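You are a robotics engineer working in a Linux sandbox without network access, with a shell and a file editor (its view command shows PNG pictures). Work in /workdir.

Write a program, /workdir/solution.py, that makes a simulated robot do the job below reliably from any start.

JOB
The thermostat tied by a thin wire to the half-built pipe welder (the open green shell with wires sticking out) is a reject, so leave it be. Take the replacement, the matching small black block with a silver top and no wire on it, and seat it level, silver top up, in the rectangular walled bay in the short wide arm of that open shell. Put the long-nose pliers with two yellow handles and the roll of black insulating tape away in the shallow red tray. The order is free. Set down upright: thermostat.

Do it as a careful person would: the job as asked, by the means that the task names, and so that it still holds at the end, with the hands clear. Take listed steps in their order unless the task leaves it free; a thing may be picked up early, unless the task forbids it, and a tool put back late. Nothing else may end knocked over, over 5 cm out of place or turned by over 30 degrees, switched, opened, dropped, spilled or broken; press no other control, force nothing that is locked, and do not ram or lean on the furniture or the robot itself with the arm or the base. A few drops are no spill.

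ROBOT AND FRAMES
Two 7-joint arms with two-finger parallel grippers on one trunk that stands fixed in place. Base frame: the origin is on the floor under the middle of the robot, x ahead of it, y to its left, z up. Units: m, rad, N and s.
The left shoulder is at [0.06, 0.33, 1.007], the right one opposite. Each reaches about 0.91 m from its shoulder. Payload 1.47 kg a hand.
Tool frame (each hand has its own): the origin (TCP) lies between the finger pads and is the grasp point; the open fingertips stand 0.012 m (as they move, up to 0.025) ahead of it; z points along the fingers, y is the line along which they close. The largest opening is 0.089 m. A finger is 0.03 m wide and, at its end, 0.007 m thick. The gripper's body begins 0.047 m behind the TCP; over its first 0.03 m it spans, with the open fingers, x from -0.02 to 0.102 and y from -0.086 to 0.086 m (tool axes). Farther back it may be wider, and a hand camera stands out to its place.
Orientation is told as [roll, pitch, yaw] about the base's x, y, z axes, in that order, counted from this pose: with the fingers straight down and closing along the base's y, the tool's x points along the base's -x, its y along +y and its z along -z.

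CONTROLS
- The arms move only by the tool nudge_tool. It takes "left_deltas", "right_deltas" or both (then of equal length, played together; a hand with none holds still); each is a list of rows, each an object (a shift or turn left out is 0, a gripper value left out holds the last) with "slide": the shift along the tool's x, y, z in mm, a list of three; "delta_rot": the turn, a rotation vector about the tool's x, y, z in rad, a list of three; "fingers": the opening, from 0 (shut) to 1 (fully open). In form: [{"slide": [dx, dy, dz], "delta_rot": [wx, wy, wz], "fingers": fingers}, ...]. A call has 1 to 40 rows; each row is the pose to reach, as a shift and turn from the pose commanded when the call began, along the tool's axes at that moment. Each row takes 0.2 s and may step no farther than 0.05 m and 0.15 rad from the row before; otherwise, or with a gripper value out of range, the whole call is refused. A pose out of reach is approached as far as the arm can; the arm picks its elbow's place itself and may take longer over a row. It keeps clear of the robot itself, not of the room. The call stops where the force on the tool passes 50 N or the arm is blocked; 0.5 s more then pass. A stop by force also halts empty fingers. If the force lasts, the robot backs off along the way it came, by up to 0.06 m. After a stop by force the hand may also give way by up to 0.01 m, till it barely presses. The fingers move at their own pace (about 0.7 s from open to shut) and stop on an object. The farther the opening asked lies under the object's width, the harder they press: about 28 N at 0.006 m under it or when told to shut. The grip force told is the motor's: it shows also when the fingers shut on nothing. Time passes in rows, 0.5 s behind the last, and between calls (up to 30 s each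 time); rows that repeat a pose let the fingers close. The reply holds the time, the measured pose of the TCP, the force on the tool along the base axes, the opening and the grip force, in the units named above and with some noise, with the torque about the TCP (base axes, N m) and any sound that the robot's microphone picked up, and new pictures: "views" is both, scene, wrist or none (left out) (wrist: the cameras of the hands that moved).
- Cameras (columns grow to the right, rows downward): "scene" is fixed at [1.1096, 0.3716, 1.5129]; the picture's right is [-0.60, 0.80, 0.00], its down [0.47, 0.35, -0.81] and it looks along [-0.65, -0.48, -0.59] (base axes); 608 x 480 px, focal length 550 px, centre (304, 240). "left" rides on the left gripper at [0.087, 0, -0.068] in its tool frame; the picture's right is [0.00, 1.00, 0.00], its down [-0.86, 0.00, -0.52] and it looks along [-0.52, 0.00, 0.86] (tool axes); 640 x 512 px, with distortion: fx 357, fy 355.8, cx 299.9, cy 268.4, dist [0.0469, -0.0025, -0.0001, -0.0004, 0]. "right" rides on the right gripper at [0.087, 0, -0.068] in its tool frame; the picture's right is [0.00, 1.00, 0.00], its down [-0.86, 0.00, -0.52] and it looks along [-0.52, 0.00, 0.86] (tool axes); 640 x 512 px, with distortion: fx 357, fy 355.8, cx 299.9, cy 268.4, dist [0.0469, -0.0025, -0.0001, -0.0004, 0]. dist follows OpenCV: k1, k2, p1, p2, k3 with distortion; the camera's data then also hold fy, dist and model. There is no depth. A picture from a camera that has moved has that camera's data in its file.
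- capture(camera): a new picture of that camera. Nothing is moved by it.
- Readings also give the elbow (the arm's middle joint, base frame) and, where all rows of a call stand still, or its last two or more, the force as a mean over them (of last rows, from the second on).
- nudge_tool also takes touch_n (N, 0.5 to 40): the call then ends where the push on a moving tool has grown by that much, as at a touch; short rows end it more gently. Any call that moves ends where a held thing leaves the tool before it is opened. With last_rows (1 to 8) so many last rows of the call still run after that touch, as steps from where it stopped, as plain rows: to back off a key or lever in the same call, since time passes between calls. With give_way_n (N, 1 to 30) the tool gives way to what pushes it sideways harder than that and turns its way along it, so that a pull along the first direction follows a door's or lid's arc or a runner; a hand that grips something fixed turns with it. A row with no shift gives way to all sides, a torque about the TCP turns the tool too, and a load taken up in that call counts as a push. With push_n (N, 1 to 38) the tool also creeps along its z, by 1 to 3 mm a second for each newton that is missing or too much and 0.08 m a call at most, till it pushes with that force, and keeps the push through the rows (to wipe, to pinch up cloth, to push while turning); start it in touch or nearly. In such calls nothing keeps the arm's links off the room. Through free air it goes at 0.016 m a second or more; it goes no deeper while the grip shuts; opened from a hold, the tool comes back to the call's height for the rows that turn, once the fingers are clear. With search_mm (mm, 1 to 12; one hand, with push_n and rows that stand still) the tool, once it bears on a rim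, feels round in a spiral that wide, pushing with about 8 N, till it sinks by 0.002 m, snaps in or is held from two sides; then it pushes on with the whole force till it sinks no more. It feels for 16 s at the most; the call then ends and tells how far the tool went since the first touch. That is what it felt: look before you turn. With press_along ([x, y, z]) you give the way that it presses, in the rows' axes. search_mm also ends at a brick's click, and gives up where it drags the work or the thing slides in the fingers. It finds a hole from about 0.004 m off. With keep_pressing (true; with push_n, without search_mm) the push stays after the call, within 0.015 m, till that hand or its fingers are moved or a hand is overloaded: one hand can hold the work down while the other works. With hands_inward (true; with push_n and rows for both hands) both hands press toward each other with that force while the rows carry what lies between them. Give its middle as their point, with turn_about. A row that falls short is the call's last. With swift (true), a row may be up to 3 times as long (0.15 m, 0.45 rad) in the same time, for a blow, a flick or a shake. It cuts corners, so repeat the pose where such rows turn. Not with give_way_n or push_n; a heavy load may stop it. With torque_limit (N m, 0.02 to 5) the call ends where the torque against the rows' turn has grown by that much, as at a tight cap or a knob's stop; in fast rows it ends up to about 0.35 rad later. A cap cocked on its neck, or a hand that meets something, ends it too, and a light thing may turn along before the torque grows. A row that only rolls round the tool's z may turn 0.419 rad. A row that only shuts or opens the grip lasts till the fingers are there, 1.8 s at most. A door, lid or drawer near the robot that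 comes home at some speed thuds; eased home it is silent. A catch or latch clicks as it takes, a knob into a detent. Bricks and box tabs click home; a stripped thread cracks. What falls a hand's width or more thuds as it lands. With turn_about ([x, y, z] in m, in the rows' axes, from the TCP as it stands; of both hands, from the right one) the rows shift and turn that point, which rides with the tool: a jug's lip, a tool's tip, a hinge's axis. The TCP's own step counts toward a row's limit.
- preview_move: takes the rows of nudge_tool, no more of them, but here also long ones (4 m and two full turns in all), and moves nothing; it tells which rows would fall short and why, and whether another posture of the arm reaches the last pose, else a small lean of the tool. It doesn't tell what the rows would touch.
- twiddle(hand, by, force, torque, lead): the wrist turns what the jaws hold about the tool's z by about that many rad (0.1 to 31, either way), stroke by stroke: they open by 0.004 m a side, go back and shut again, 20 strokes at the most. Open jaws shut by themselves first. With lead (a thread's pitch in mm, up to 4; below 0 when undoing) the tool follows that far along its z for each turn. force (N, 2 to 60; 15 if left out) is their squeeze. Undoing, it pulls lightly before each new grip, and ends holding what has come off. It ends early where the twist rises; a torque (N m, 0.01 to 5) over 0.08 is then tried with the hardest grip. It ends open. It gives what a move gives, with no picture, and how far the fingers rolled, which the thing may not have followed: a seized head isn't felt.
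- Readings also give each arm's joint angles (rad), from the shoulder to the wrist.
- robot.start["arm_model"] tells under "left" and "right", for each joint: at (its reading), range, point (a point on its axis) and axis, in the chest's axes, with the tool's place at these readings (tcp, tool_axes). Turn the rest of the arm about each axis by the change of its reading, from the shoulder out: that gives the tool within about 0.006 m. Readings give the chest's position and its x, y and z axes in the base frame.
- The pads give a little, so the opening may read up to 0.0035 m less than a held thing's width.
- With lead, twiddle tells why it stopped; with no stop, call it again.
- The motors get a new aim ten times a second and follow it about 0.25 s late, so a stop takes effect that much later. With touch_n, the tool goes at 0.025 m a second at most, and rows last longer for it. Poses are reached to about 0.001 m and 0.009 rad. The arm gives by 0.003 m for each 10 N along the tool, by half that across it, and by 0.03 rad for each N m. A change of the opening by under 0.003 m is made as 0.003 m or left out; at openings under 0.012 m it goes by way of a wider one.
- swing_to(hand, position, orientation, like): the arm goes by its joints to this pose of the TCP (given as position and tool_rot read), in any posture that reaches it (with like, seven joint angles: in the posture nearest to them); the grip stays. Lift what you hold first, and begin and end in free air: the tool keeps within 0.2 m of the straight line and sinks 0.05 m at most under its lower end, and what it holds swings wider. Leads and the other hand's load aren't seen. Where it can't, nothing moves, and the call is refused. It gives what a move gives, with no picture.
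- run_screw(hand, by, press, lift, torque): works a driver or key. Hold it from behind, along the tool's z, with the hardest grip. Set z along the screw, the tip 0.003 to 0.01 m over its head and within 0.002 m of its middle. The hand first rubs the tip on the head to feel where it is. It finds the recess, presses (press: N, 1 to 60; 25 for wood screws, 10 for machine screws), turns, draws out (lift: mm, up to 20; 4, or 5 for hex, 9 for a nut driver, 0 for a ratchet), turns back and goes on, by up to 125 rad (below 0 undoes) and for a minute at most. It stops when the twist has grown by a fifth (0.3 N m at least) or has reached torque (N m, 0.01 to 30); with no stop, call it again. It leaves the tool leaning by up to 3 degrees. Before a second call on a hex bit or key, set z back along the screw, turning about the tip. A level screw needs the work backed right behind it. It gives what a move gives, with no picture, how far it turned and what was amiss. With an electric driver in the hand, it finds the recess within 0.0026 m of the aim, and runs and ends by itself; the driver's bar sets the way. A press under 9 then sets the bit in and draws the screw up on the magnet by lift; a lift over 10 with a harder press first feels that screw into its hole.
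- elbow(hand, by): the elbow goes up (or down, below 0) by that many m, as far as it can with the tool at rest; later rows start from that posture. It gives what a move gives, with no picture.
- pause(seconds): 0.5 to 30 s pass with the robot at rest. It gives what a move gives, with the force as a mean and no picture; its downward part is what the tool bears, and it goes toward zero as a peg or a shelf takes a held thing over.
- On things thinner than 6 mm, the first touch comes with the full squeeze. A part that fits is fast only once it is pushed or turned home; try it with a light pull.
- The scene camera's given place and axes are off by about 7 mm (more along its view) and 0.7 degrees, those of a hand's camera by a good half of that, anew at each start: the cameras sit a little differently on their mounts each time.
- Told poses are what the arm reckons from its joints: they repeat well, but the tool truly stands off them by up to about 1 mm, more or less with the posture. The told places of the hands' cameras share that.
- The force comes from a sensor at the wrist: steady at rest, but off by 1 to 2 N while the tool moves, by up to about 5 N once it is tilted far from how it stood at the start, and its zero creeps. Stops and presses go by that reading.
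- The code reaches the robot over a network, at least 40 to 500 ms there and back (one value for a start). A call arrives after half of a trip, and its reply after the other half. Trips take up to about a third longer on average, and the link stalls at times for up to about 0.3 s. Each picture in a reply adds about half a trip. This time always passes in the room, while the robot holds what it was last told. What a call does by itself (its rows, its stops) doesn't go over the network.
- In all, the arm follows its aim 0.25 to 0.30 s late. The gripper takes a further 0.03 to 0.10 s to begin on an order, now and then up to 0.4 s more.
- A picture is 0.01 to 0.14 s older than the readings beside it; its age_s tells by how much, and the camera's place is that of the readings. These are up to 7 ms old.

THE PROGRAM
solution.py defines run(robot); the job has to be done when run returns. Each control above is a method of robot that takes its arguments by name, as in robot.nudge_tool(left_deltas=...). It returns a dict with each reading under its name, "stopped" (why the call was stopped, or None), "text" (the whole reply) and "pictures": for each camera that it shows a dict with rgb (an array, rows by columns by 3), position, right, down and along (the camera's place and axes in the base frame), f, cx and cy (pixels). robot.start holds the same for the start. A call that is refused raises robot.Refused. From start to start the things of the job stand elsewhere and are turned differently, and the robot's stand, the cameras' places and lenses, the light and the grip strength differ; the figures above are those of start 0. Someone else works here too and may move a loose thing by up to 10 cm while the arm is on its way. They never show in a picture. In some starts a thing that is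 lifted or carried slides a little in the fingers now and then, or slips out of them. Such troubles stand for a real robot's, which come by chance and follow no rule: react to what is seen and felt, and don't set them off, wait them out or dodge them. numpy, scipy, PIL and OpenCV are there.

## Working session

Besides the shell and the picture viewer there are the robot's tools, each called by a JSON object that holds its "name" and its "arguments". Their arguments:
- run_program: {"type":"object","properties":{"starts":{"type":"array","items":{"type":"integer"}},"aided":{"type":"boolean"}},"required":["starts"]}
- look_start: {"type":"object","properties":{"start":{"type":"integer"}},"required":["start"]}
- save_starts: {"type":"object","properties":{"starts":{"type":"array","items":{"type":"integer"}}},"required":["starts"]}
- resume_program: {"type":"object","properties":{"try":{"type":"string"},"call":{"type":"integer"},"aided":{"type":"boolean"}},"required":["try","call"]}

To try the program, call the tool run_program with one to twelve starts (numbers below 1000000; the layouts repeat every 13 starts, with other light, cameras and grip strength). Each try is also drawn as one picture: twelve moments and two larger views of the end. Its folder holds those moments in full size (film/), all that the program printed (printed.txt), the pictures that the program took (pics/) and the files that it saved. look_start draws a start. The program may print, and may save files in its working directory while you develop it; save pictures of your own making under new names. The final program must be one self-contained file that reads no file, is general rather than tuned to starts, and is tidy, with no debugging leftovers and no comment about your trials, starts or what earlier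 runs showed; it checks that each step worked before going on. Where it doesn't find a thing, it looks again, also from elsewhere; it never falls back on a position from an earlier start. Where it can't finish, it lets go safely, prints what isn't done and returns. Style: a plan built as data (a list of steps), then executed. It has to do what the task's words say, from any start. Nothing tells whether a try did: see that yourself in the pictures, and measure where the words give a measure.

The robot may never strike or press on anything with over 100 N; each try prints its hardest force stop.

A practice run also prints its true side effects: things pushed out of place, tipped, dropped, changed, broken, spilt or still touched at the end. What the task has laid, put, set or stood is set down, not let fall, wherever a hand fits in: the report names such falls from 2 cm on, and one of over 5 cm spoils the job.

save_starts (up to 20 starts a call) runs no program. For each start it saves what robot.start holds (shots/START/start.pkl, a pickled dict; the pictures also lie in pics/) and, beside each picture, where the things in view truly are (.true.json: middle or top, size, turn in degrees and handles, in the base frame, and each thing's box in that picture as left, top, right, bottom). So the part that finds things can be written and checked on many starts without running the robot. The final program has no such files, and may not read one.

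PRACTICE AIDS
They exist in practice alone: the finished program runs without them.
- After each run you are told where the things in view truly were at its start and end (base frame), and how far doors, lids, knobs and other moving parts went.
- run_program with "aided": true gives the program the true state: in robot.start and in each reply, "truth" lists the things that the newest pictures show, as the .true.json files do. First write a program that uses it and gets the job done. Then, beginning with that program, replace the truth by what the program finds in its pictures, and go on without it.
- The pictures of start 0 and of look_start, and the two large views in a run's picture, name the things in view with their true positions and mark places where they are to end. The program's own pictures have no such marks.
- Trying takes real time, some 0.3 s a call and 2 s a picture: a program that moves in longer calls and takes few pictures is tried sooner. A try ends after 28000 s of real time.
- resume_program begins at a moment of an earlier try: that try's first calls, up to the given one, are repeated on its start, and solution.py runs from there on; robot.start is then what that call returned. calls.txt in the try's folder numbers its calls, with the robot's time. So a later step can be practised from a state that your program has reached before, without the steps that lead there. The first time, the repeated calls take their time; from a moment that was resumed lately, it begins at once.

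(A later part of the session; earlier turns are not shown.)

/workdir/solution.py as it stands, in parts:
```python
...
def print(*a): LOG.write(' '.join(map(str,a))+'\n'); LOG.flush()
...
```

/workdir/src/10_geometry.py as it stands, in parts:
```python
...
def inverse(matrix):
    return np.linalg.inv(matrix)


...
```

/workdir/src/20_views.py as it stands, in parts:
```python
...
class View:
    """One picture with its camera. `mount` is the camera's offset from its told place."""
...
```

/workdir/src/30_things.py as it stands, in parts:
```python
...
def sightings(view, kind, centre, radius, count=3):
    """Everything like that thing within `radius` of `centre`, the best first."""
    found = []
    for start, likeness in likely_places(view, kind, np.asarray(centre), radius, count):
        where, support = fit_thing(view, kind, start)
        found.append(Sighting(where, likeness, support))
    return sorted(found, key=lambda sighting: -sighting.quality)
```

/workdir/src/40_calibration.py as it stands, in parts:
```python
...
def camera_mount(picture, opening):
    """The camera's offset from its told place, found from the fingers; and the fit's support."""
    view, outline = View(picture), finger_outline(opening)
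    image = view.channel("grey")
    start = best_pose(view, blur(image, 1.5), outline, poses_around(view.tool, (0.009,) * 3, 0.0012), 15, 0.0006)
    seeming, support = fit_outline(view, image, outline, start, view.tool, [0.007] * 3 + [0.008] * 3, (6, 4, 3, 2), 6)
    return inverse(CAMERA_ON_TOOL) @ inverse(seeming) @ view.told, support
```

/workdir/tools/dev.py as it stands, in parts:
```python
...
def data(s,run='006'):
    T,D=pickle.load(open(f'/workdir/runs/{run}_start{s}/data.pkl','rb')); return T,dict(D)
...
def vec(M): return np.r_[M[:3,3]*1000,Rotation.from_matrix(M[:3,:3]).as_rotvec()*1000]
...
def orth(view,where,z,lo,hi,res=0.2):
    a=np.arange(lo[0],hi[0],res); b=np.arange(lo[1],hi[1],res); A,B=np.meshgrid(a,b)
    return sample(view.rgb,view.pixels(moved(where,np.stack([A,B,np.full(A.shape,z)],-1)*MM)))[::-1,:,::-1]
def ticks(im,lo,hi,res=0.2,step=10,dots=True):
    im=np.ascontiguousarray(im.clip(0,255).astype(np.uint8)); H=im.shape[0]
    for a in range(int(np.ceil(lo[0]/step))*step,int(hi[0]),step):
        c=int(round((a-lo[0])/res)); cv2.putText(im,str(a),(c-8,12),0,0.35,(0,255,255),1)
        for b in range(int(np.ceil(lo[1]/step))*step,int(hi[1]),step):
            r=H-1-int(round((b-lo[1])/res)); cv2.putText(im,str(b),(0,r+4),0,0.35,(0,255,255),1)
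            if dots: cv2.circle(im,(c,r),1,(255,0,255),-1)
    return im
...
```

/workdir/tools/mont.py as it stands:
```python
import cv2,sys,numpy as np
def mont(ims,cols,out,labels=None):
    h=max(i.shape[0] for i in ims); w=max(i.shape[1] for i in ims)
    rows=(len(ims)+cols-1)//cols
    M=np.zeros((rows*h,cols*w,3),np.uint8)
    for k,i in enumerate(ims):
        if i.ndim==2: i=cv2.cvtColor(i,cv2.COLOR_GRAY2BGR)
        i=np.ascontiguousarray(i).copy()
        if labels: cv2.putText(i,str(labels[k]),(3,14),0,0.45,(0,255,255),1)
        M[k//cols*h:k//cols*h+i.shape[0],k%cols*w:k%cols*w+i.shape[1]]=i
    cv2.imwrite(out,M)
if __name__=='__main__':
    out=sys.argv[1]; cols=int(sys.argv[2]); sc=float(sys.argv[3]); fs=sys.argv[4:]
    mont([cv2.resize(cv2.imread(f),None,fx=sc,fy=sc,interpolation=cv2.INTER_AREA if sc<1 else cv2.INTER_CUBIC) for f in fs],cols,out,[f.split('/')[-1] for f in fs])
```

View /workdir/view/a.png

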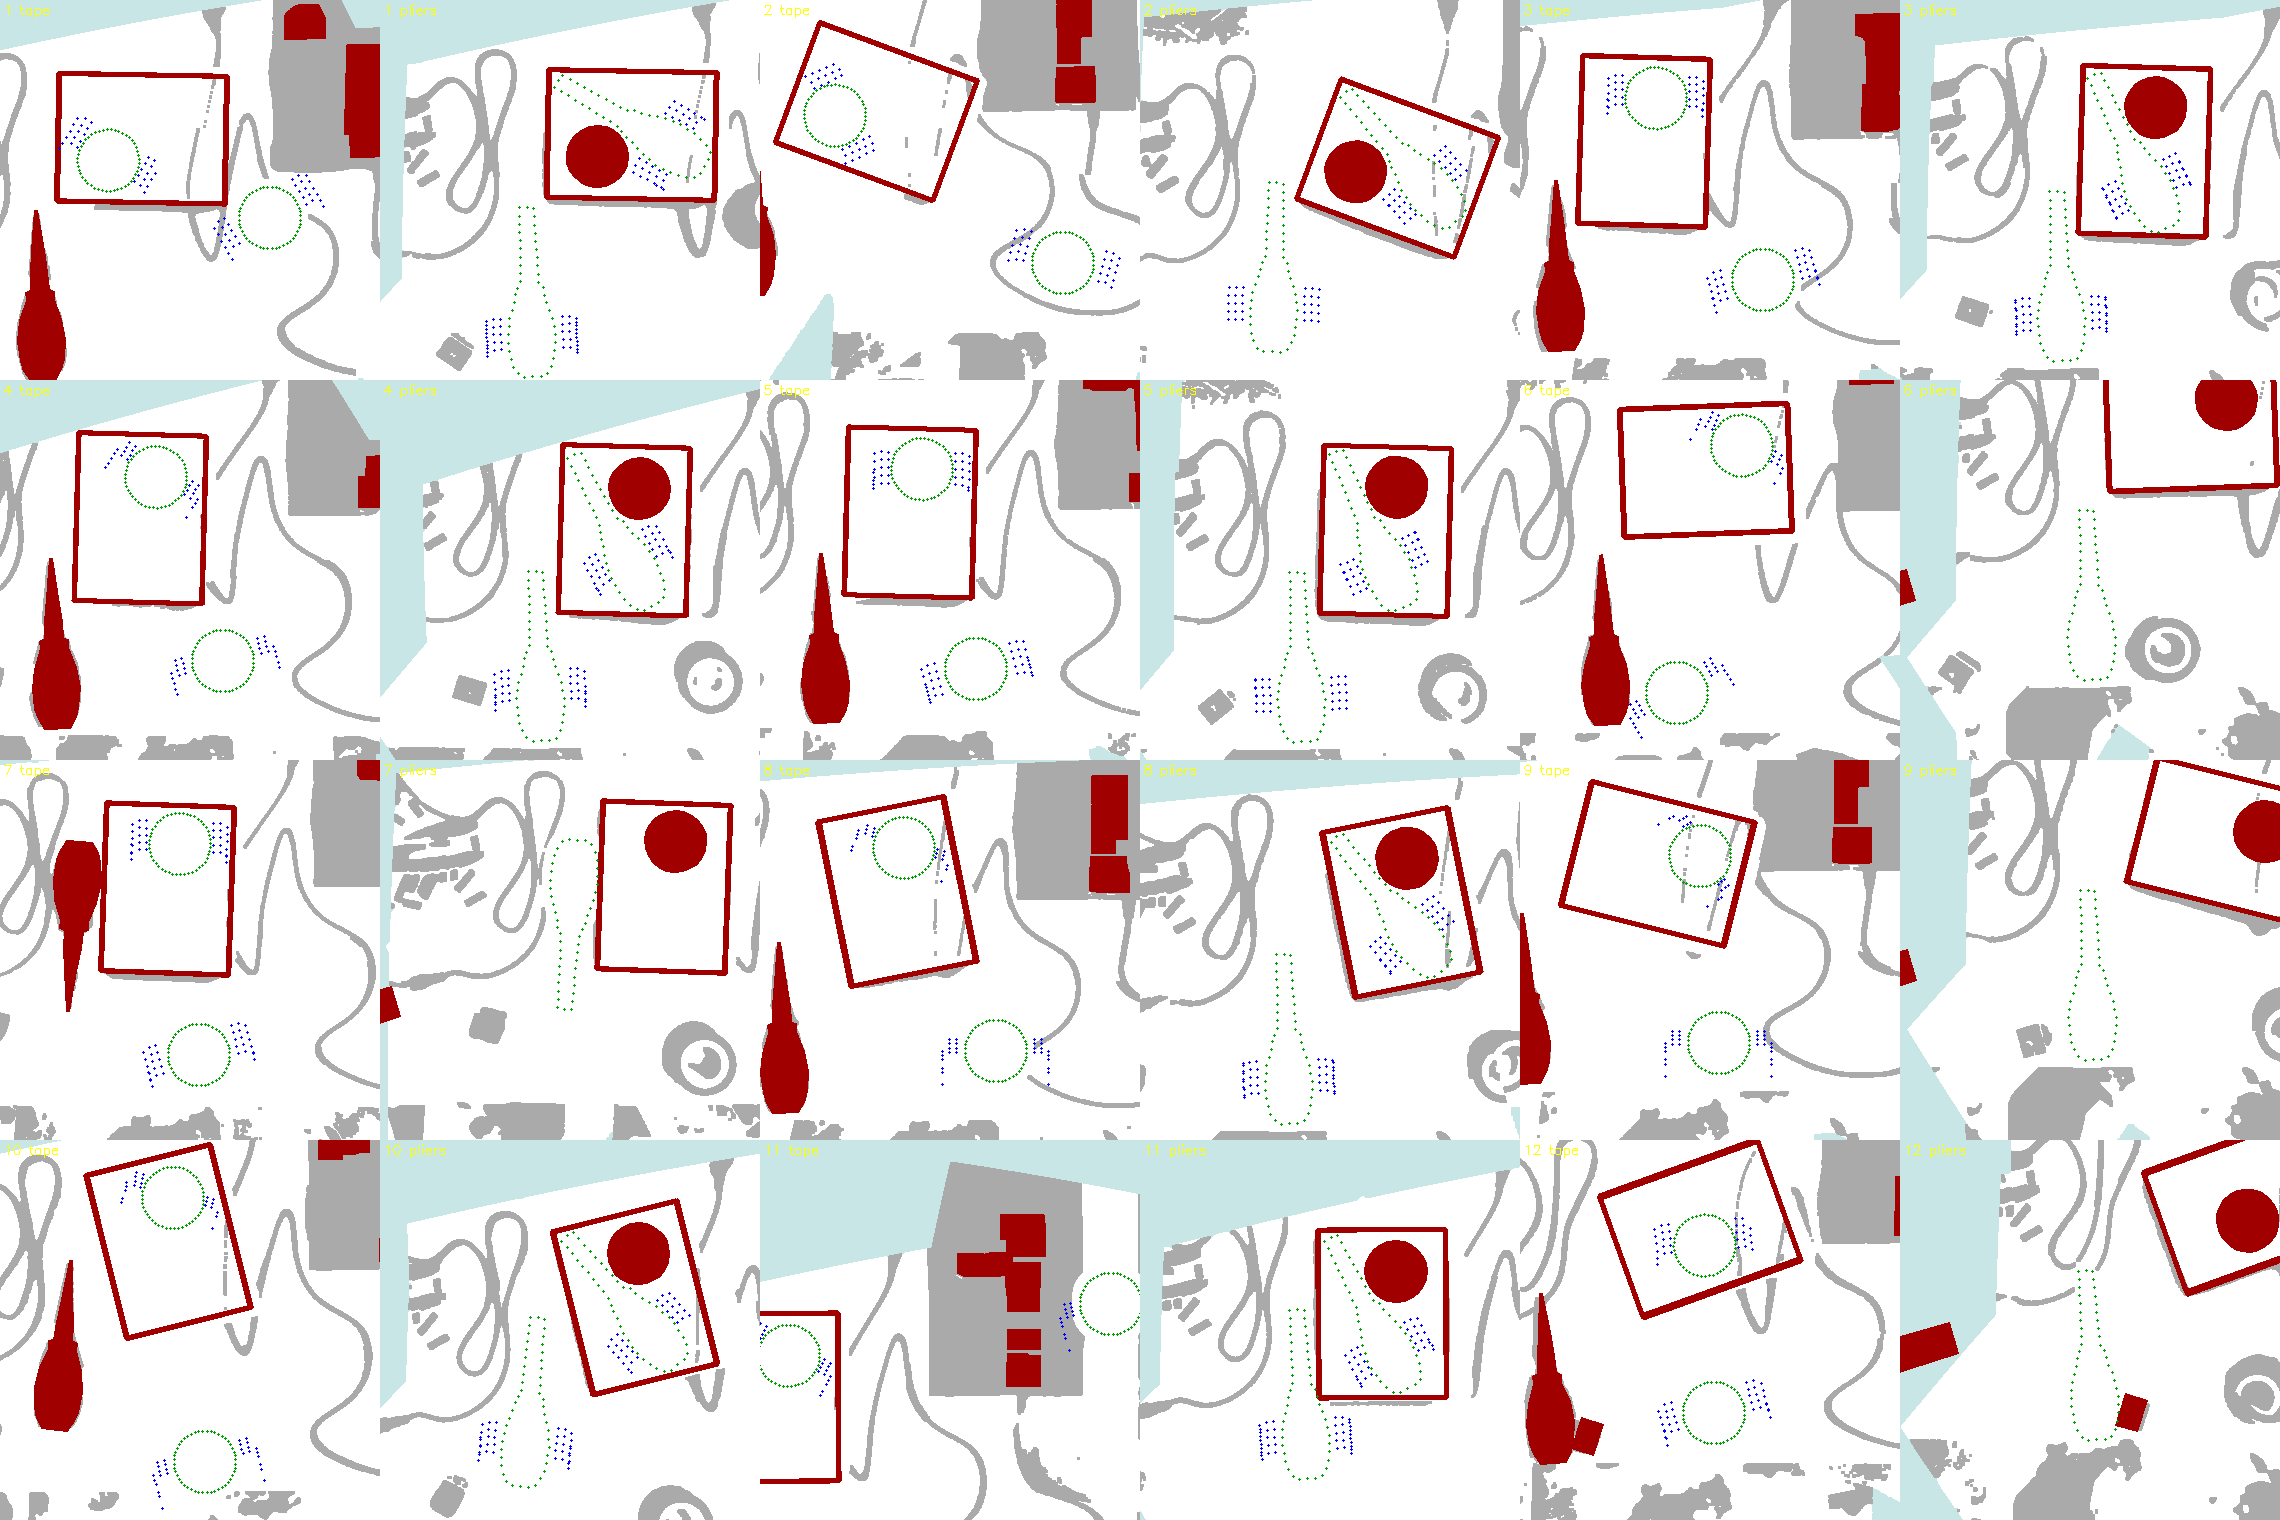

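```bash
cd /workdir; cat > tools/x.py <<'E'
from dev import *
T,D=data(3)
for n in ('long-nose pliers','long-nose pliers moving arm','insulating tape','thermostat tray','spare thermostat','thermostat bay of the half-built welder'):
    print(T[n])
print([n for n in T])
for s in range(1,13):
    T,D=data(s); print(s,T['thermostat tray'].get('size'),T['thermostat tray']['centre'],T['insulating tape'].get('size'),T['long-nose pliers'].get('size'),T['long-nose pliers']['centre'][2])
E
python tools/x.py; cat runs/005_start0/log.txt | cut -c1-220 | head -60
```

```text
{'name': 'long-nose pliers', 'centre': [0.642, -0.078, 0.805], 'size': [0.168, 0.034, 0.012], 'yaw': -178.0, 'tilt': 0, 'foot_top_z': [0.799, 0.811]}
{'name': 'long-nose pliers moving arm', 'centre': [0.615, -0.1, 0.805], 'moves': 'turns', 'axis': [0.0, 0.0, 1.0], 'pivot': [0.668, -0.085, 0.8], 'now': 0.0, 'shut_open': [0.0, -14.0]}
{'name': 'insulating tape', 'centre': [0.629, -0.291, 0.809], 'size': [0.062, 0.062, 0.019], 'yaw': 126.0, 'tilt': 0, 'foot_top_z': [0.8, 0.819]}
{'name': 'thermostat tray', 'centre': [0.768, -0.172, 0.817], 'size': [0.13, 0.17, 0.03], 'yaw': -91.0, 'tilt': 1, 'foot_top_z': [0.8, 0.833]}
{'name': 'spare thermostat', 'centre': [0.609, -0.002, 0.815], 'size': [0.031, 0.023, 0.03], 'yaw': 71.0, 'tilt': 0, 'foot_top_z': [0.8, 0.83]}
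{'name': 'thermostat bay of the half-built welder', 'top': [0.582, 0.229, 0.802], 'size': [0.037, 0.026], 'yaw': -73.0}
['spare thermostat', 'thermostat bay of the half-built welder', 'long-nose pliers', 'thermostat tray', 'insulating tape', 'long-nose pliers moving arm', 'cord brown core', 'finished welder flex', 'short red lamp lead', 'short lead sleeve', 'half-built pipe welder', 'rubber band', 'long red lamp lead', 'cord blue core', 'bubble wrap', 'splice sleeve', 'finished welder dial', 'finished pipe welder', 'finished welder plug', 'black lamp link', 'thermostat capillary', 'wide sleeve', 'cord grommet', 'case screw', 'half-built welder flex', 'long brass bolt', 'wrapped heating plate', 'steel stand foot']
1 [0.13, 0.17, 0.03] [0.8, -0.188, 0.818] [0.062, 0.062, 0.019] [0.168, 0.034, 0.012] 0.805
2 [0.13, 0.17, 0.03] [0.72, -0.214, 0.816] [0.062, 0.062, 0.019] [0.168, 0.034, 0.012] 0.805
3 [0.13, 0.17, 0.03] [0.768, -0.172, 0.817] [0.062, 0.062, 0.019] [0.168, 0.034, 0.012] 0.805
4 [0.13, 0.17, 0.03] [0.818, -0.122, 0.817] [0.062, 0.062, 0.019] [0.168, 0.034, 0.012] 0.805
5 [0.13, 0.17, 0.03] [0.718, -0.172, 0.817] [0.062, 0.062, 0.019] [0.168, 0.034, 0.012] 0.805
6 [0.13, 0.17, 0.03] [0.763, -0.188, 0.819] [0.062, 0.062, 0.019] [0.168, 0.034, 0.012] 0.805
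7 [0.13, 0.17, 0.03] [0.768, -0.224, 0.817] [0.062, 0.062, 0.019] [0.168, 0.034, 0.012] 0.805
8 [0.13, 0.17, 0.03] [0.779, -0.251, 0.819] [0.062, 0.062, 0.019] [0.168, 0.034, 0.012] 0.805
9 [0.13, 0.17, 0.03] [0.778, -0.219, 0.82] [0.062, 0.062, 0.019] [0.168, 0.034, 0.012] 0.805
10 [0.13, 0.17, 0.03] [0.849, -0.18, 0.819] [0.062, 0.062, 0.019] [0.168, 0.034, 0.012] 0.805
11 [0.13, 0.17, 0.03] [0.819, -0.166, 0.817] [0.062, 0.062, 0.019] [0.168, 0.034, 0.012] 0.805
12 [0.13, 0.17, 0.03] [0.835, -0.197, 0.821] [0.062, 0.062, 0.019] [0.168, 0.034, 0.012] 0.805
l 3.5 [0.45 0.35 1.1 ] err [0.  1.  0.2] 0.004  F [ 0.1  0.  -0.1] w 0.0888 q [ 0.15 -0.3  -0.17  1.96 -0.05  1.48 -1.58]
=== x -13
r 9.1 [ 0.5836 -0.1     0.87  ] err [-0.   0.5  0.4] 0.004  F [-0.4  0.1  0. ] w 0.062 q [ 1.1   0.59 -0.82  1.73  0.49  1.04 -0.21]
r 10.4 [ 0.5836 -0.1     0.8265] err [ 0.2 -0.4  0. ] 0.002  F [-0.2  0.2  0.1] w 0.062 q [ 1.08  0.66 -0.79  1.76  0.56  0.96 -0.26]
grip 0 0.0204 28.1 [ 0.5836 -0.1006  0.8262] [-0.3 -0.1 -0.1]
r 13.7 [ 0.5836 -0.1     0.92  ] err [ 0.3 -0.1  0.2] 0.003  F [-0.2  0.2 -1.5] w 0.0204 q [ 1.13  0.54 -0.89  1.67  0.45  1.15 -0.19]
   PL [0.567, -0.101, 0.913] -152.0 16 [0.887, 0.938] -14.0
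[-0.2  0.1 -1.3] [-0.01, -0.08, 0.0]
r 20.1 [ 0.5836 -0.2     0.95  ] err [-0.3  0.2  0.3] 0.007  F [-0.3  0.1 -1.3] w 0.02 q [ 0.95  0.34 -0.8   1.78  0.27  1.14 -1.05]
r 22.6 [ 0.5836 -0.1     0.92  ] err [-0.   0.  -0.7] 0.005  F [-0.1  0.  -1.4] w 0.02 q [ 1.11  0.53 -0.86  1.67  0.43  1.15 -0.18]
   PL [0.566, -0.101, 0.911] -157.0 40 [0.852, 0.97] -14.0
r 24.2 [ 0.5836 -0.1     0.85  ] err [ 0.2 -0.6  0.6] 0.003  F [-0.1  0.5 -0.4] w 0.0188 q [ 1.08  0.62 -0.81  1.74  0.52  1.01 -0.24]
r 26.9 [ 0.5836 -0.1     0.826 ] err [-0.2 -0.1  0.2] 0.004  F [0.6 0.1 1.5] w 0.0092 q [ 1.06  0.66 -0.77  1.75  0.55  0.96 -0.25]
grip 0.7 0.062 0.1 [ 0.5836 -0.1006  0.8255] [-0.2  0.   0.1]
r 30.2 [ 0.5836 -0.1     0.92  ] err [-0.3  0.4  0.3] 0.0  F [-0.4  0.   0. ] w 0.062 q [ 1.11  0.53 -0.87  1.66  0.44  1.16 -0.19]
   PL [0.558, -0.082, 0.806] -172.0 2 [0.798, 0.815] 0.0
=== x -25
r 31.9 [ 0.5602 -0.0905  0.87  ] err [-0.5  0.1  0.2] 0.006  F [-0.6  0.3 -0.1] w 0.062 q [ 1.21  0.55 -0.89  1.82  0.5   1.01 -0.02]
r 33.3 [ 0.5602 -0.0905  0.8265] err [ 0.1  0.1 -0.3] 0.008  F [-0.4 -0.2  0.1] w 0.062 q [ 1.16  0.62 -0.83  1.84  0.56  0.93 -0.05]
grip 0 0.026 27.7 [ 0.5601 -0.0904  0.8264] [-0.2  0.   0. ]
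r 37.1 [ 0.5602 -0.0905  0.92  ] err [ 0.4 -0.6 -0.4] 0.002  F [-0.2  0.  -1.5] w 0.026 q [ 1.24  0.49 -0.95  1.75  0.44  1.12  0.02]
   PL [0.559, -0.088, 0.899] -170.0 1 [0.891, 0.906] -14.0
[-0.2  0.1 -1.6] [-0.02, -0.07, 0.0]
r 43.6 [ 0.5602 -0.1905  0.95  ] err [ 0.4  1.3 -0.5] 0.004  F [-0.3  0.2 -1.4] w 0.026 q [ 1.07  0.27 -0.88  1.87  0.23  1.11 -0.83]
r 46.1 [ 0.5602 -0.0905  0.92  ] err [-0.2 -0.   0.2] 0.003  F [-0.4  0.2 -1.6] w 0.026 q [ 1.24  0.49 -0.94  1.75  0.44  1.13  0.01]
   PL [0.558, -0.087, 0.9] -170.0 1 [0.892, 0.908] -14.0
r 47.6 [ 0.5602 -0.0905  0.85  ] err [ 0.3 -0.8  0. ] 0.003  F [-0.2  0.1 -1.4] w 0.0265 q [ 1.18  0.58 -0.85  1.83  0.52  0.98 -0.04]
r 50.4 [ 0.5602 -0.0905  0.826 ] err [-0.6 -0.6  0.1] 0.003  F [-0.2 -0.5 -0.5] w 0.026 q [ 1.15  0.62 -0.82  1.84  0.55  0.93 -0.06]
grip 0.7 0.062 0.0 [ 0.5596 -0.0908  0.8261] [-0.1  0.  -0.1]
r 53.7 [ 0.5602 -0.0905  0.92  ] err [-0.   0.4 -0.1] 0.0  F [-0.3  0.2  0. ] w 0.062 q [ 1.22  0.49 -0.92  1.74  0.42  1.13  0.02]
   PL [0.556, -0.085, 0.805] -178.0 0 [0.799, 0.811] 0.0
=== x -45
r 55.2 [ 0.538  -0.0936  0.87  ] err [-0.  -0.3 -0.5] 0.004  F [-0.2  0.1 -0.2] w 0.062 q [ 1.3   0.5  -0.94  1.91  0.49  0.98  0.09]
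r 56.6 [ 0.538  -0.0936  0.8255] err [-0.3 -0.7  0.3] 0.001  F [-0.3  0.3  0. ] w 0.062 q [ 1.24  0.56 -0.87  1.94  0.56  0.89  0.05]
grip 0 0.0323 27.2 [ 0.5377 -0.0936  0.8263] [-1.   0.1  2.4]
r 60.4 [ 0.538  -0.0936  0.92  ] err [ 0.3  0.2 -0.8] 0.004  F [-0.5  0.2 -1.5] w 0.0323 q [ 1.33  0.43 -1.    1.84  0.41  1.09  0.14]
   PL [0.559, -0.088, 0.897] -171.0 0 [0.891, 0.904] -14.0
[-0.6  0.1 -1.5] [-0.02, -0.09, 0.0]
r 66.8 [ 0.538  -0.1936  0.95  ] err [ 0.2 -0.4  0.3] 0.004  F [-0.3  0.2 -1.4] w 0.0323 q [ 1.18  0.18 -0.96  1.96  0.17  1.09 -0.68]
r 69.3 [ 0.538  -0.0936  0.92  ] err [ 0.4  0.9 -0.2] 0.007  F [-0.3  0.1 -1.4] w 0.0323 q [ 1.33  0.43 -1.    1.84  0.4   1.09  0.15]
   PL [0.559, -0.087, 0.899] -170.0 4 [0.889, 0.91] -14.0
r 70.9 [ 0.538  -0.0936  0.85  ] err [-0.2 -0.9  0.5] 0.001  F [-0.1  0.1 -1. ] w 0.0323 q [ 1.26  0.52 -0.9   1.93  0.5   0.93  0.08]
r 73.6 [ 0.538  -0.0936  0.826 ] err [ 0.5  0.1 -0.1] 0.002  F [ 0.3 -0.5  0.8] w 0.0323 q [ 1.24  0.57 -0.87  1.94  0.55  0.9   0.05]
grip 0.7 0.0624 0.0 [ 0.538  -0.0933  0.8251] [-0.2  0.2  0. ]
r 76.9 [ 0.538  -0.0936  0.92  ] err [ 0.5 -0.7  0.3] 0.001  F [-0.4  0.1 -0.4] w 0.0624 q [ 1.34  0.43 -1.    1.85  0.4   1.09  0.14]
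   PL [0.557, -0.084, 0.805] -178.0 0 [0.799, 0.811] 0.0
=== x -62
r 78.4 [ 0.521  -0.0932  0.87  ] err [-0.4  0.8 -0.2] 0.007  F [-0.5  0.2  0. ] w 0.0624 q [ 1.34  0.44 -0.96  1.97  0.45  0.95  0.13]
r 79.9 [ 0.521  -0.0932  0.8255] err [-0.1 -0.3 -0.4] 0.0  F [-0.5  0.   0.1] w 0.0624 q [ 1.28  0.52 -0.87  2.    0.53  0.86  0.08]
grip 0 0.0321 27.2 [ 0.5209 -0.0932  0.8256] [-0.5  0.   0. ]
r 83.7 [ 0.521  -0.0932  0.92  ] err [ 0.2 -0.3 -0.2] 0.002  F [-0.5  0.  -1.5] w 0.0321 q [ 1.39  0.37 -1.02  1.91  0.36  1.06  0.19]
   PL [0.559, -0.088, 0.899] -172.0 0 [0.893, 0.905] -14.0
[-0.4  0.  -1.4] [-0.01, -0.05, 0.0]
r 90.2 [ 0.521  -0.1932  0.95  ] err [ 0.1  0.3 -0.4] 0.002  F [-0.6  0.1 -1.5] w 0.0321 q [ 1.27  0.1  -1.    2.03  0.1   1.06 -0.62]
r 92.8 [ 0.521  -0.0932  0.92  ] err [-0.   0.9 -0.4] 0.007  F [-0.5  0.1 -1.5] w 0.0316 q [ 1.38  0.36 -1.01  1.91  0.35  1.06  0.18]
   PL [0.563, -0.086, 0.9] -171.0 2 [0.892, 0.909] -14.0
r 94.3 [ 0.521  -0.0932  0.85  ] err [ 0.7 -1.2  1. ] 0.008  F [-0.2 -0.1 -1.3] w 0.0316 q [ 1.32  0.48 -0.94  1.99  0.49  0.92  0.1 ]
r 97.0 [ 0.521  -0.0932  0.826 ] err [ 0.1  0.4 -0.1] 0.002  F [-0.2  0.1 -0.4] w 0.0316 q [ 1.29  0.52 -0.89  2.    0.54  0.87  0.07]
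grip 0.7 0.0624 0.1 [ 0.5211 -0.0928  0.826 ] [-0.5  0.1  0. ]
r 100.3 [ 0.521  -0.0932  0.92  ] err [-0.6 -0.6 -0.2] 0.002  F [-0.4  0.1 -0.3] w 0.0624 q [ 1.4   0.36 -1.03  1.92  0.36  1.06  0.18]
```

```bash
cd /workdir; python tools/mont.py view/a.png 3 1 runs/005_start0/pics/045_right.png runs/005_start0/pics/050_right.png runs/005_start0/pics/054_right.png runs/003_start0/pics/037_left.png runs/003_start0/pics/04[3-8]_left.png; ls runs/003_start0/pics | grep png | tr '\n' ' '
```

```text
000_left.png 000_right.png 000_scene.png 002_right.png 007_right.png 013_right.png 018_right.png 023_right.png 028_right.png 034_left.png 036_left.png 037_left.png 038_left.png 040_left.png 041_left.png 042_left.png 042_scene.png 043_left.png 043_scene.png 044_left.png 044_scene.png 045_left.png 045_scene.png 046_left.png 047_left.png 048_left.png 
```

View /workdir/view/a.png

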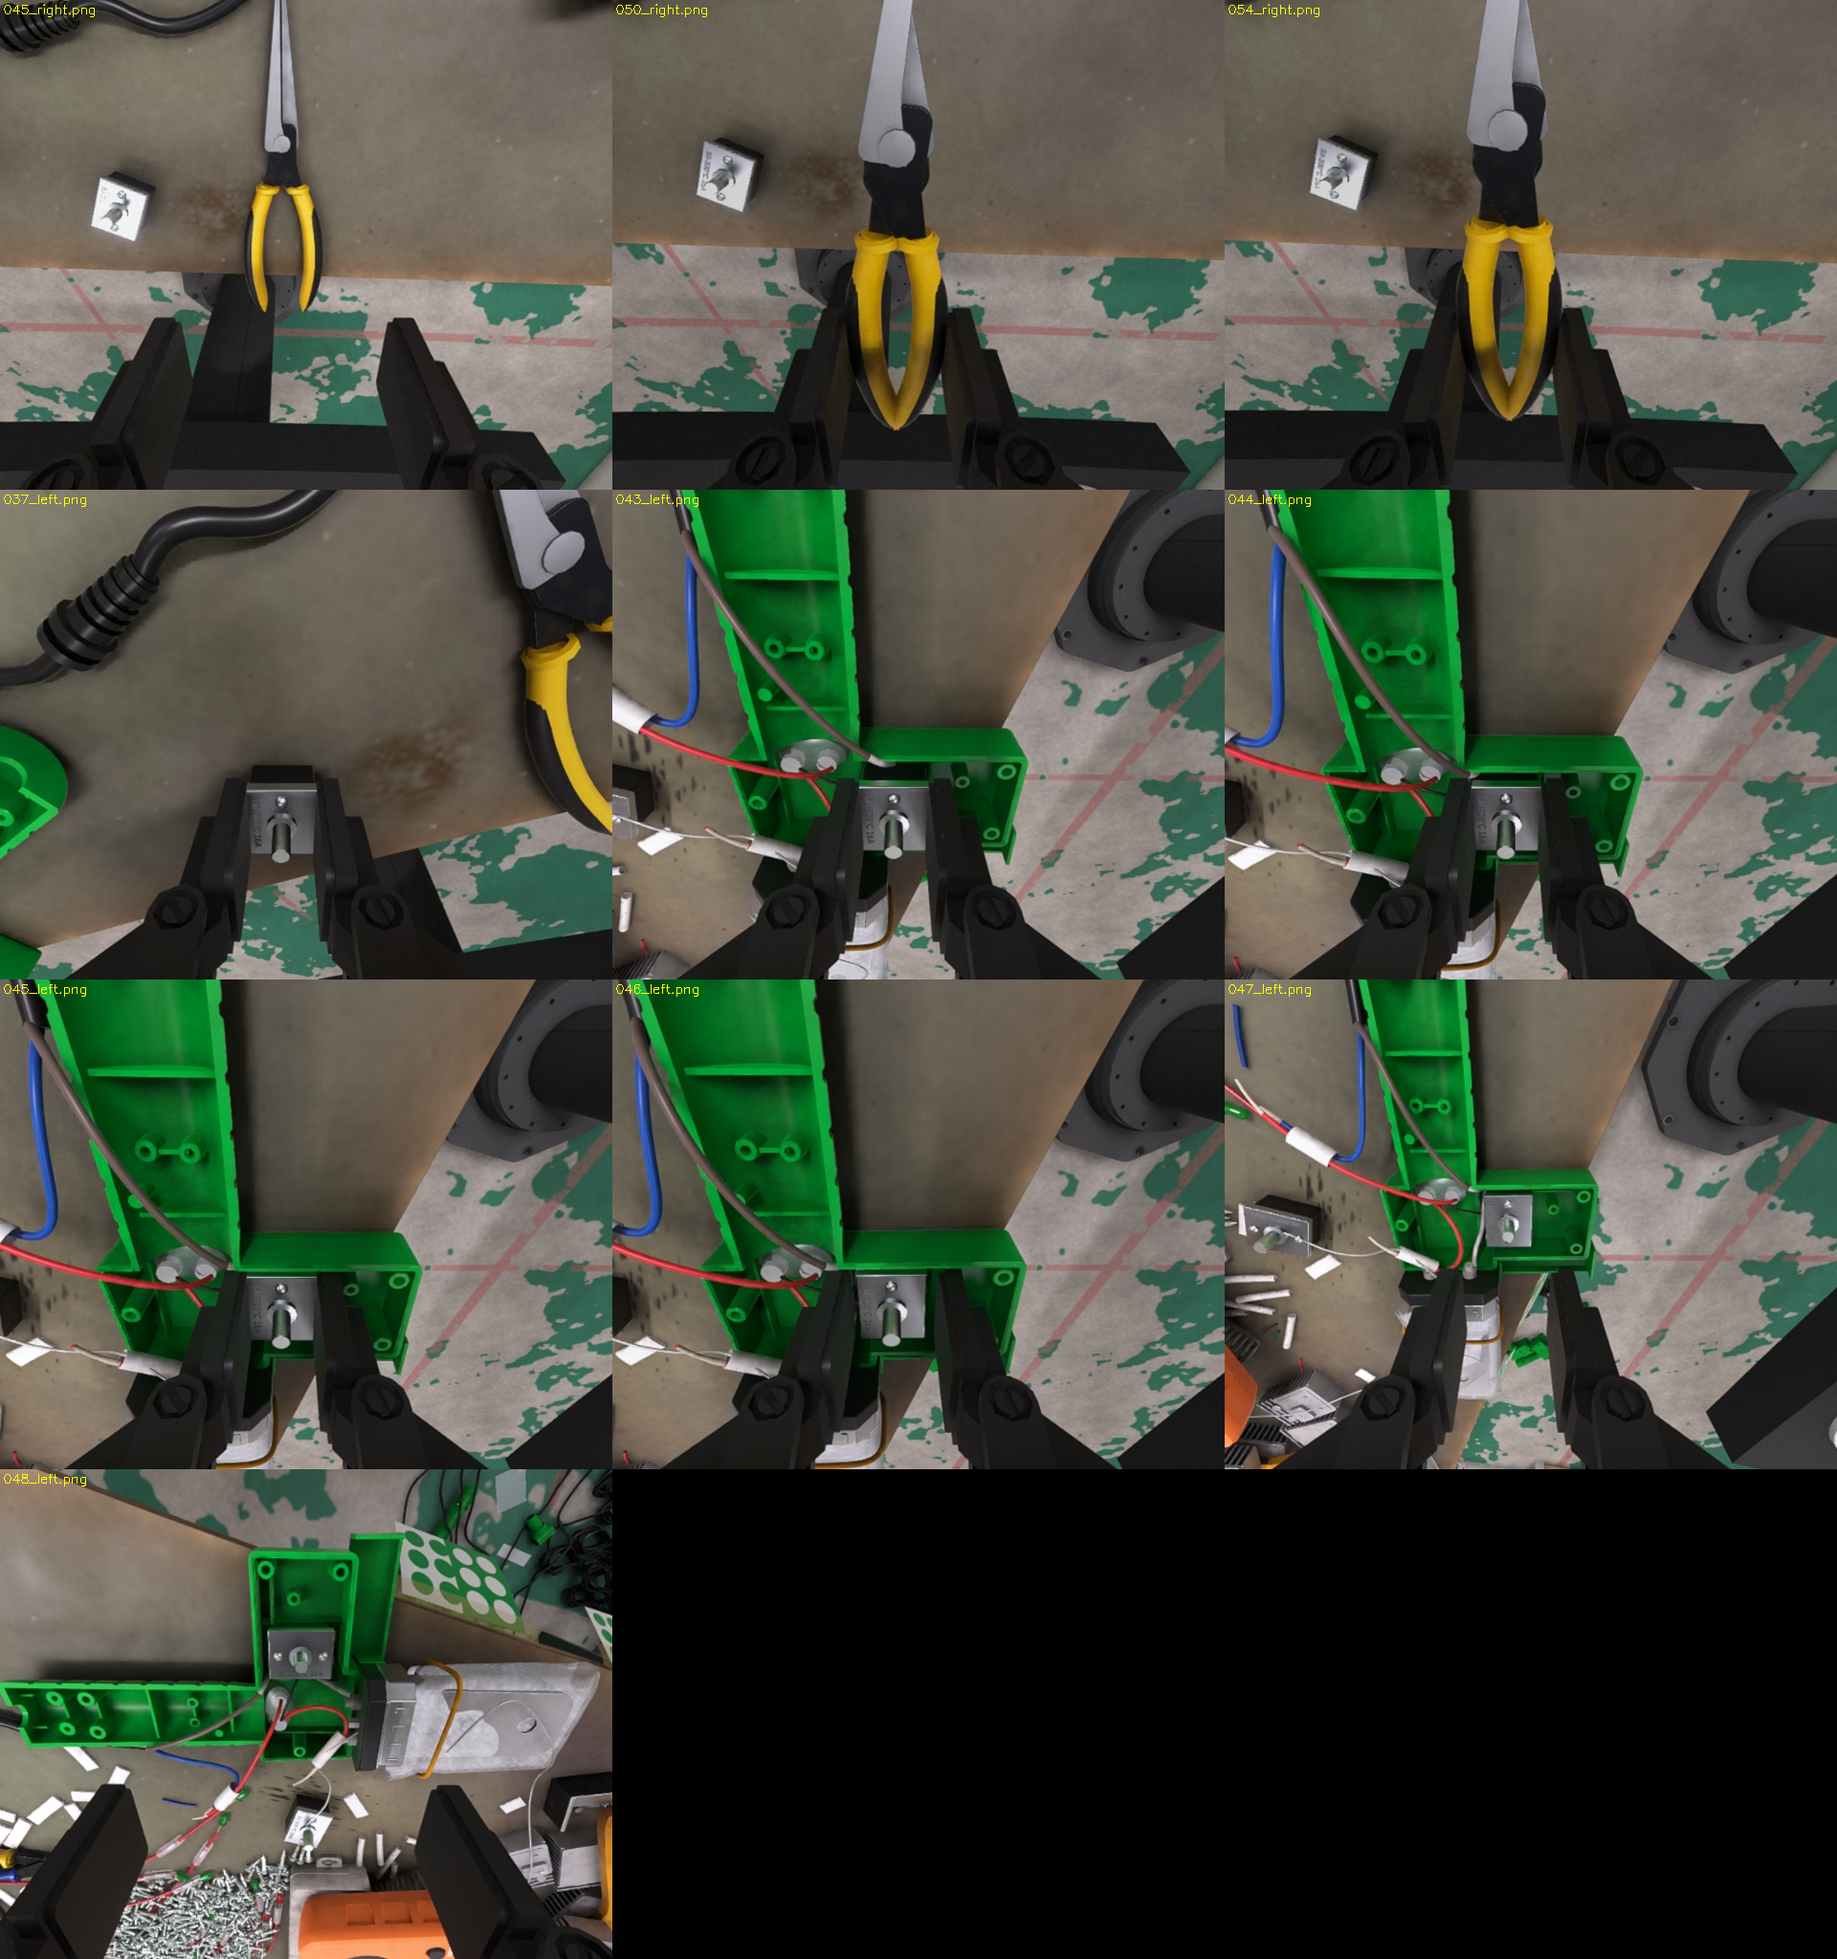

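```bash
cd /workdir; cat tools/motion.py; head -c 1500 runs/005_start0/calls.txt; echo; cat runs/003_start0/printed.txt | cut -c1-250 | tail -32
```

```text
import numpy as np
from scipy.spatial.transform import Rotation as Rot
R0 = np.diag([-1.0, 1.0, -1.0])
SH={'left':np.array([0.06,0.33,1.007]),'right':np.array([0.06,-0.33,1.007])}
def rot_of(rpy): return Rot.from_euler('xyz', rpy).as_matrix() @ R0
def rpy_of(R): return Rot.from_matrix(R @ R0.T).as_euler('xyz')
def Rz(a): return Rot.from_rotvec([0,0,a]).as_matrix()
def tool_R(yaw,lean=0.0,toward=0.0):
    return Rot.from_rotvec(lean*np.array([np.sin(toward),-np.cos(toward),0])).as_matrix()@Rz(yaw)@R0
def split(R):
    z=R[:,2]; ax=np.cross([0,0,-1.],z); n=np.linalg.norm(ax)
    t=ax/n*np.arctan2(n,-z[2]) if n>1e-9 else np.zeros(3)
    Y=Rot.from_rotvec(-t).as_matrix()@R@R0.T
    return np.arctan2(Y[1,0],Y[0,0]),t
class Arm:
    def __init__(s, robot, side):
        s.robot, s.side = robot, side; s.take(robot.start); s.sg=1 if side=='left' else -1
    def take(s, r):
        s.r=r
        s.p=np.array(r[s.side+'_position']); s.R=rot_of(r[s.side+'_tool_rot']); s.q=np.array(r[s.side+'_joint angles'])
        s.w=r[s.side+'_gripper_width']; s.F=np.array(r[s.side+'_wrist_force'])
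    def az(s,p): d=p-SH[s.side]; return np.arctan2(d[1],d[0])
    def rows(s,p,R,step=0.04,turn=0.13,grip=None):
        p=np.array(p,float); y0,t0=split(s.R); y1,t1=split(R)
        ref=s.az(s.p)+s.sg*(s.q[6]+np.pi); y0+=2*np.pi*np.round((ref-y0)/2/np.pi)
        ref=s.az(p)+s.sg*np.pi; y1+=2*np.pi*np.round((ref-y1)/2/np.pi)
        n=int(min(38,max(1,np.ceil(np.linalg.norm(p-s.p)/step),np.ceil(np.hypot(y1-y0,np.linalg.norm(t1-t0))/turn))))
        rows=[]
        for k in range(1,n+1):
            f=k/n; Rk=Rot.from_rotvec(t0+(t1-t0)*f).as_matrix()@Rz(y0+(y1-y0)*f)@R0
            rows.append({'slide':(s.R.T@(p-s.p)*1000*f).tolist(),'delta_rot':Rot.from_matrix(s.R.T@Rk).as_rotvec().tolist()})
        if grip is not None: rows[0]['fingers']=grip
        return rows
    def go(s,p,R=None,step=0.04,grip=None,**kw):
        R=s.R if R is None else R
        rows=s.rows(p,R,step,grip=grip)
        if 'views' in kw: rows+=[rows[-1]]
        r=s.robot.nudge_tool(**{s.side+'_deltas':rows},**kw)
        s.take(r); 
        print(s.side[0],r['time'],np.round(p,4),'err',np.round((s.p-p)*1000,1),round(Rot.from_matrix(R.T@s.R).magnitude(),3),(r['stopped'] or '')[:60],'F',s.F,'w',s.w,'q',np.round(s.q,2))
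        return r
    def grip(s,g,**k):
        s.take(s.robot.nudge_tool(**{s.side+'_deltas':[{'fingers':g}]},**k)); print('grip',g,s.w,s.r[s.side+'_gripper_force'],s.p,s.F); return s.r
    def look(s,target,dist,R,ang=0.0,**k):
        a=np.radians(31.2)-ang
        p=np.array(target)-R@(np.array([0.087,0,-0.068])+dist*np.array([-np.sin(a),0,np.cos(a)]))
        return s.go(p,R,views='wrist',**k)
1 3.5 s nudge_tool
2 9.1 s nudge_tool
3 10.4 s nudge_tool
4 12.0 s nudge_tool
5 13.7 s nudge_tool
6 17.8 s pause
7 20.1 s nudge_tool
8 22.6 s nudge_tool
9 24.2 s nudge_tool
10 26.9 s nudge_tool
11 28.5 s nudge_tool
12 30.2 s nudge_tool
13 31.9 s nudge_tool
14 33.3 s nudge_tool
15 35.4 s nudge_tool
16 37.1 s nudge_tool
17 41.2 s pause
18 43.6 s nudge_tool
19 46.1 s nudge_tool
20 47.6 s nudge_tool
21 50.4 s nudge_tool
22 51.9 s nudge_tool
23 53.7 s nudge_tool
24 55.2 s nudge_tool
25 56.6 s nudge_tool
26 58.6 s nudge_tool
27 60.4 s nudge_tool
28 64.5 s pause
29 66.8 s nudge_tool
30 69.3 s nudge_tool
31 70.9 s nudge_tool
32 73.6 s nudge_tool
33 75.2 s nudge_tool
34 76.9 s nudge_tool
35 78.4 s nudge_tool
36 79.9 s nudge_tool
37 82.0 s nudge_tool
38 83.7 s nudge_tool
39 87.9 s pause
40 90.2 s nudge_tool
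41 92.8 s nudge_tool
42 94.3 s nudge_tool
43 97.0 s nudge_tool
44 98.6 s nudge_tool
45 100.3 s nudge_tool
46 101.9 s nudge_tool
47 103.4 s nudge_tool
48 104.9 s nudge_tool
49 106.6 s nudge_tool
50 110.7 s pause
51 113.0 s nudge_tool
52 115.6 s nudge_tool
53 117.1 s nudge_tool
54 120.2 s nudge_tool
55 121.7 s nudge_tool
56 123.4 s nudge_tool
57 125.4 s nudge_tool
58 128.7 s nudge_tool
59 130.2 s nudge_tool
60 133.9 s nudge_tool
61 135.5 s nudge_tool
62 138.8 s nudge_tool
63 141.2 s nudge_tool
64 144.4 s nudge_tool
65 145.9 s nudge_tool
66 147.5 s nudge_tool
67 149.0 s nudge_tool
68 151.6 s nudge_tool
69 153.2 s nudge_tool
70 154.7 s nudge_tool
71 156.3 s nudge_tool
72 159.7 s nudge_t
    {'name': 'half-built pipe welder', 'centre': [0.539, 0.172, 0.82], 'yaw': -73.0, 'tilt': 0, 'foot_top_z': [0.8, 0.84]}
left t 63.9 go [0.532 0.179 0.855] -> [0.5311 0.1792 0.8547] [ 0.002 -0.003  1.864] stop None F [0.2, 0.0, 0.8] w 0.0228 25.0 q [0.314, 0.229, -0.005, 2.1, 0.0, 0.817, -0.967]
    {'name': 'spare thermostat', 'centre': [0.531, 0.18, 0.834], 'yaw': 107.0, 'tilt': 0, 'foot_top_z': [0.818, 0.849]}
    {'name': 'black lamp link', 'centre': [0.555, 0.181, 0.813], 'corners': [[0.569, 0.18, 0.813], [0.543, 0.182, 0.807], [0.543, 0.182, 0.807], [0.569, 0.18, 0.813]], 'top_z': 0.816}
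    {'name': 'cord brown core', 'centre': [0.561, 0.157, 0.822], 'corners': [[0.605, 0.116, 0.813], [0.541, 0.207, 0.823], [0.533, 0.173, 0.814], [0.605, 0.116, 0.813]], 'top_z': 0.831}
    {'name': 'half-built pipe welder', 'centre': [0.539, 0.172, 0.82], 'yaw': -73.0, 'tilt': 0, 'foot_top_z': [0.8, 0.84]}
left t 66.1 go [0.532 0.179 0.848] -> [0.5325 0.1789 0.849 ] [-0.009 -0.002  1.864] stop None F [0.5, 1.4, 1.3] w 0.0228 25.3 q [0.318, 0.236, -0.005, 2.11, -0.007, 0.789, -0.96]
    {'name': 'spare thermostat', 'centre': [0.533, 0.18, 0.828], 'yaw': 107.0, 'tilt': 0, 'foot_top_z': [0.812, 0.843]}
    {'name': 'black lamp link', 'centre': [0.555, 0.181, 0.813], 'corners': [[0.569, 0.18, 0.813], [0.543, 0.182, 0.807], [0.543, 0.182, 0.807], [0.569, 0.18, 0.813]], 'top_z': 0.816}
    {'name': 'cord brown core', 'centre': [0.562, 0.157, 0.821], 'corners': [[0.605, 0.116, 0.813], [0.541, 0.206, 0.823], [0.541, 0.206, 0.823], [0.605, 0.116, 0.813]], 'top_z': 0.83}
    {'name': 'half-built pipe welder', 'centre': [0.539, 0.172, 0.82], 'yaw': -73.0, 'tilt': 0, 'foot_top_z': [0.8, 0.84]}
left t 68.3 go [0.532 0.179 0.842] -> [0.5314 0.1796 0.8419] [0.009 0.002 1.872] stop None F [-1.2, 0.6, 1.7] w 0.0228 26.1 q [0.309, 0.253, -0.003, 2.105, 0.01, 0.789, -0.969]
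    {'name': 'spare thermostat', 'centre': [0.531, 0.181, 0.821], 'yaw': 107.0, 'tilt': 1, 'foot_top_z': [0.805, 0.836]}
    {'name': 'black lamp link', 'centre': [0.555, 0.181, 0.813], 'corners': [[0.569, 0.18, 0.813], [0.544, 0.183, 0.806], [0.544, 0.182, 0.809], [0.569, 0.18, 0.813]], 'top_z': 0.816}
    {'name': 'cord brown core', 'centre': [0.561, 0.158, 0.822], 'corners': [[0.602, 0.116, 0.82], [0.541, 0.206, 0.823], [0.541, 0.206, 0.823], [0.602, 0.116, 0.82]], 'top_z': 0.833}
    {'name': 'half-built pipe welder', 'centre': [0.539, 0.171, 0.82], 'yaw': -73.0, 'tilt': 0, 'foot_top_z': [0.8, 0.84]}
left t 70.6 go [0.532 0.179 0.835] -> [0.5324 0.1782 0.8389] [ 0.002 -0.002  1.864] stop stopped in row 4 (left hand): the force on the tool changed by as much as was asked; the commanded pose now lies on the row's line, as far along as the tool got 
    {'name': 'spare thermostat', 'centre': [0.532, 0.179, 0.818], 'yaw': 107.0, 'tilt': 0, 'foot_top_z': [0.802, 0.833]}
    {'name': 'black lamp link', 'centre': [0.555, 0.181, 0.813], 'corners': [[0.569, 0.18, 0.813], [0.545, 0.183, 0.806], [0.544, 0.182, 0.809], [0.569, 0.18, 0.813]], 'top_z': 0.815}
    {'name': 'half-built pipe welder', 'centre': [0.539, 0.171, 0.82], 'yaw': -73.0, 'tilt': 0, 'foot_top_z': [0.8, 0.84]}
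    {'name': 'cord brown core', 'centre': [0.566, 0.159, 0.819], 'corners': [[0.609, 0.117, 0.813], [0.541, 0.206, 0.823], [0.541, 0.206, 0.823], [0.609, 0.117, 0.813]], 'top_z': 0.828}
grip 0.33 0.0288 0.1 [0.5315 0.1788 0.8391]
left t 75.0 go [0.532 0.179 0.9  ] -> [0.5322 0.1787 0.8993] [-0.002  0.     1.866] stop None F [-0.1, -0.1, -0.1] w 0.0293 0.0 q [0.358, 0.159, -0.049, 2.051, 0.007, 0.93, -0.972]
    {'name': 'spare thermostat', 'centre': [0.532, 0.18, 0.817], 'yaw': 108.0, 'tilt': 0, 'foot_top_z': [0.802, 0.833]}
    {'name': 'black lamp link', 'centre': [0.557, 0.181, 0.813], 'corners': [[0.571, 0.181, 0.813], [0.546, 0.184, 0.806], [0.546, 0.183, 0.809], [0.571, 0.181, 0.813]], 'top_z': 0.816}
    {'name': 'cord brown core', 'centre': [0.567, 0.159, 0.819], 'corners': [[0.609, 0.118, 0.813], [0.542, 0.207, 0.823], [0.542, 0.207, 0.823], [0.609, 0.118, 0.813]], 'top_z': 0.828}
    {'name': 'half-built pipe welder', 'centre': [0.541, 0.172, 0.82], 'yaw': -72.0, 'tilt': 0, 'foot_top_z': [0.8, 0.84]}
left t 78.7 go [0.562 0.179 0.9  ] -> [0.5621 0.1796 0.8999] [ 0.    -0.002  0.304] stop None F [0.0, -0.2, 0.1] w 0.0883 0.1 q [0.195, 0.246, 0.103, 1.932, -0.03, 0.962, -2.525]
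    {'name': 'spare thermostat', 'centre': [0.532, 0.18, 0.817], 'yaw': 108.0, 'tilt': 0, 'foot_top_z': [0.802, 0.833]}
    {'name': 'cord brown core', 'centre': [0.567, 0.159, 0.819], 'corners': [[0.609, 0.118, 0.813], [0.542, 0.207, 0.823], [0.542, 0.207, 0.823], [0.609, 0.118, 0.813]], 'top_z': 0.828}
    {'name': 'black lamp link', 'centre': [0.557, 0.181, 0.813], 'corners': [[0.571, 0.181, 0.813], [0.546, 0.184, 0.806], [0.546, 0.183, 0.809], [0.571, 0.181, 0.813]], 'top_z': 0.816}
    {'name': 'half-built pipe welder', 'centre': [0.541, 0.172, 0.82], 'yaw': -72.0, 'tilt': 0, 'foot_top_z': [0.8, 0.84]}
```

```bash
cd /workdir; cat > tools/x.py <<'E'
from dev import *
from PIL import Image
def load(run,name):
    p=json.load(open(f'/workdir/runs/{run}/pics/{name}.json')); p['rgb']=np.array(Image.open(f'/workdir/runs/{run}/pics/{name}.png').convert('RGB')); return p
if __name__=='__main__':
    p=load('005_start0','045_right'); print({k:v for k,v in p.items() if k!='rgb'})
    m,su=camera_mount(p,0.0624); print(vec(m),su)
    v=View(p,m,0.0624); F=sightings(v,PLIERS,(0.56,-0.085),0.08); w=F[0].pose; print(vec(w),F[0].support)
    a=ticks(orth(v,w,8,(-120,-35),(70,35),0.15),(-120,-35),(70,35),0.15)
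    p=load('005_start0','050_right'); v2=View(p,m,0.032)
    # held pose: tool at grasp was (0.5209,-0.0932,0.8256)
    t0=v2.tool.copy(); t0[:3,3]=(0.5209,-0.0932,0.8256)
    w2=v2.tool@inverse(t0)@w; print(vec(inverse(v2.tool)@w2))
    b=ticks(orth(v2,w2,8,(-120,-35),(70,35),0.15),(-120,-35),(70,35),0.15)
    cv2.imwrite('view/a.png',np.vstack([a,b]))
E
python tools/x.py
```

```text
{'position': [0.6238, -0.0907, 0.9897], 'right': [0.0388, -0.9992, 0.0059], 'down': [-0.8578, -0.0303, 0.5131], 'along': [-0.5126, -0.025, -0.8583], 'f': 357.0, 'cx': 299.9, 'cy': 268.4, 'fy': 355.8, 'dist': [0.0469, -0.0025, -0.0001, -0.0004, 0], 'model': 'radial', 'age_s': 0.035}
[ 0.9  -1.23  7.63  2.1   0.14 -1.69] 0.7301587301587301
[583.11 -92.64 800.77  -0.41   5.46  36.49] 0.8833333333333333
[  62.21    1.31   24.8  3140.85  -10.31    7.86]
```

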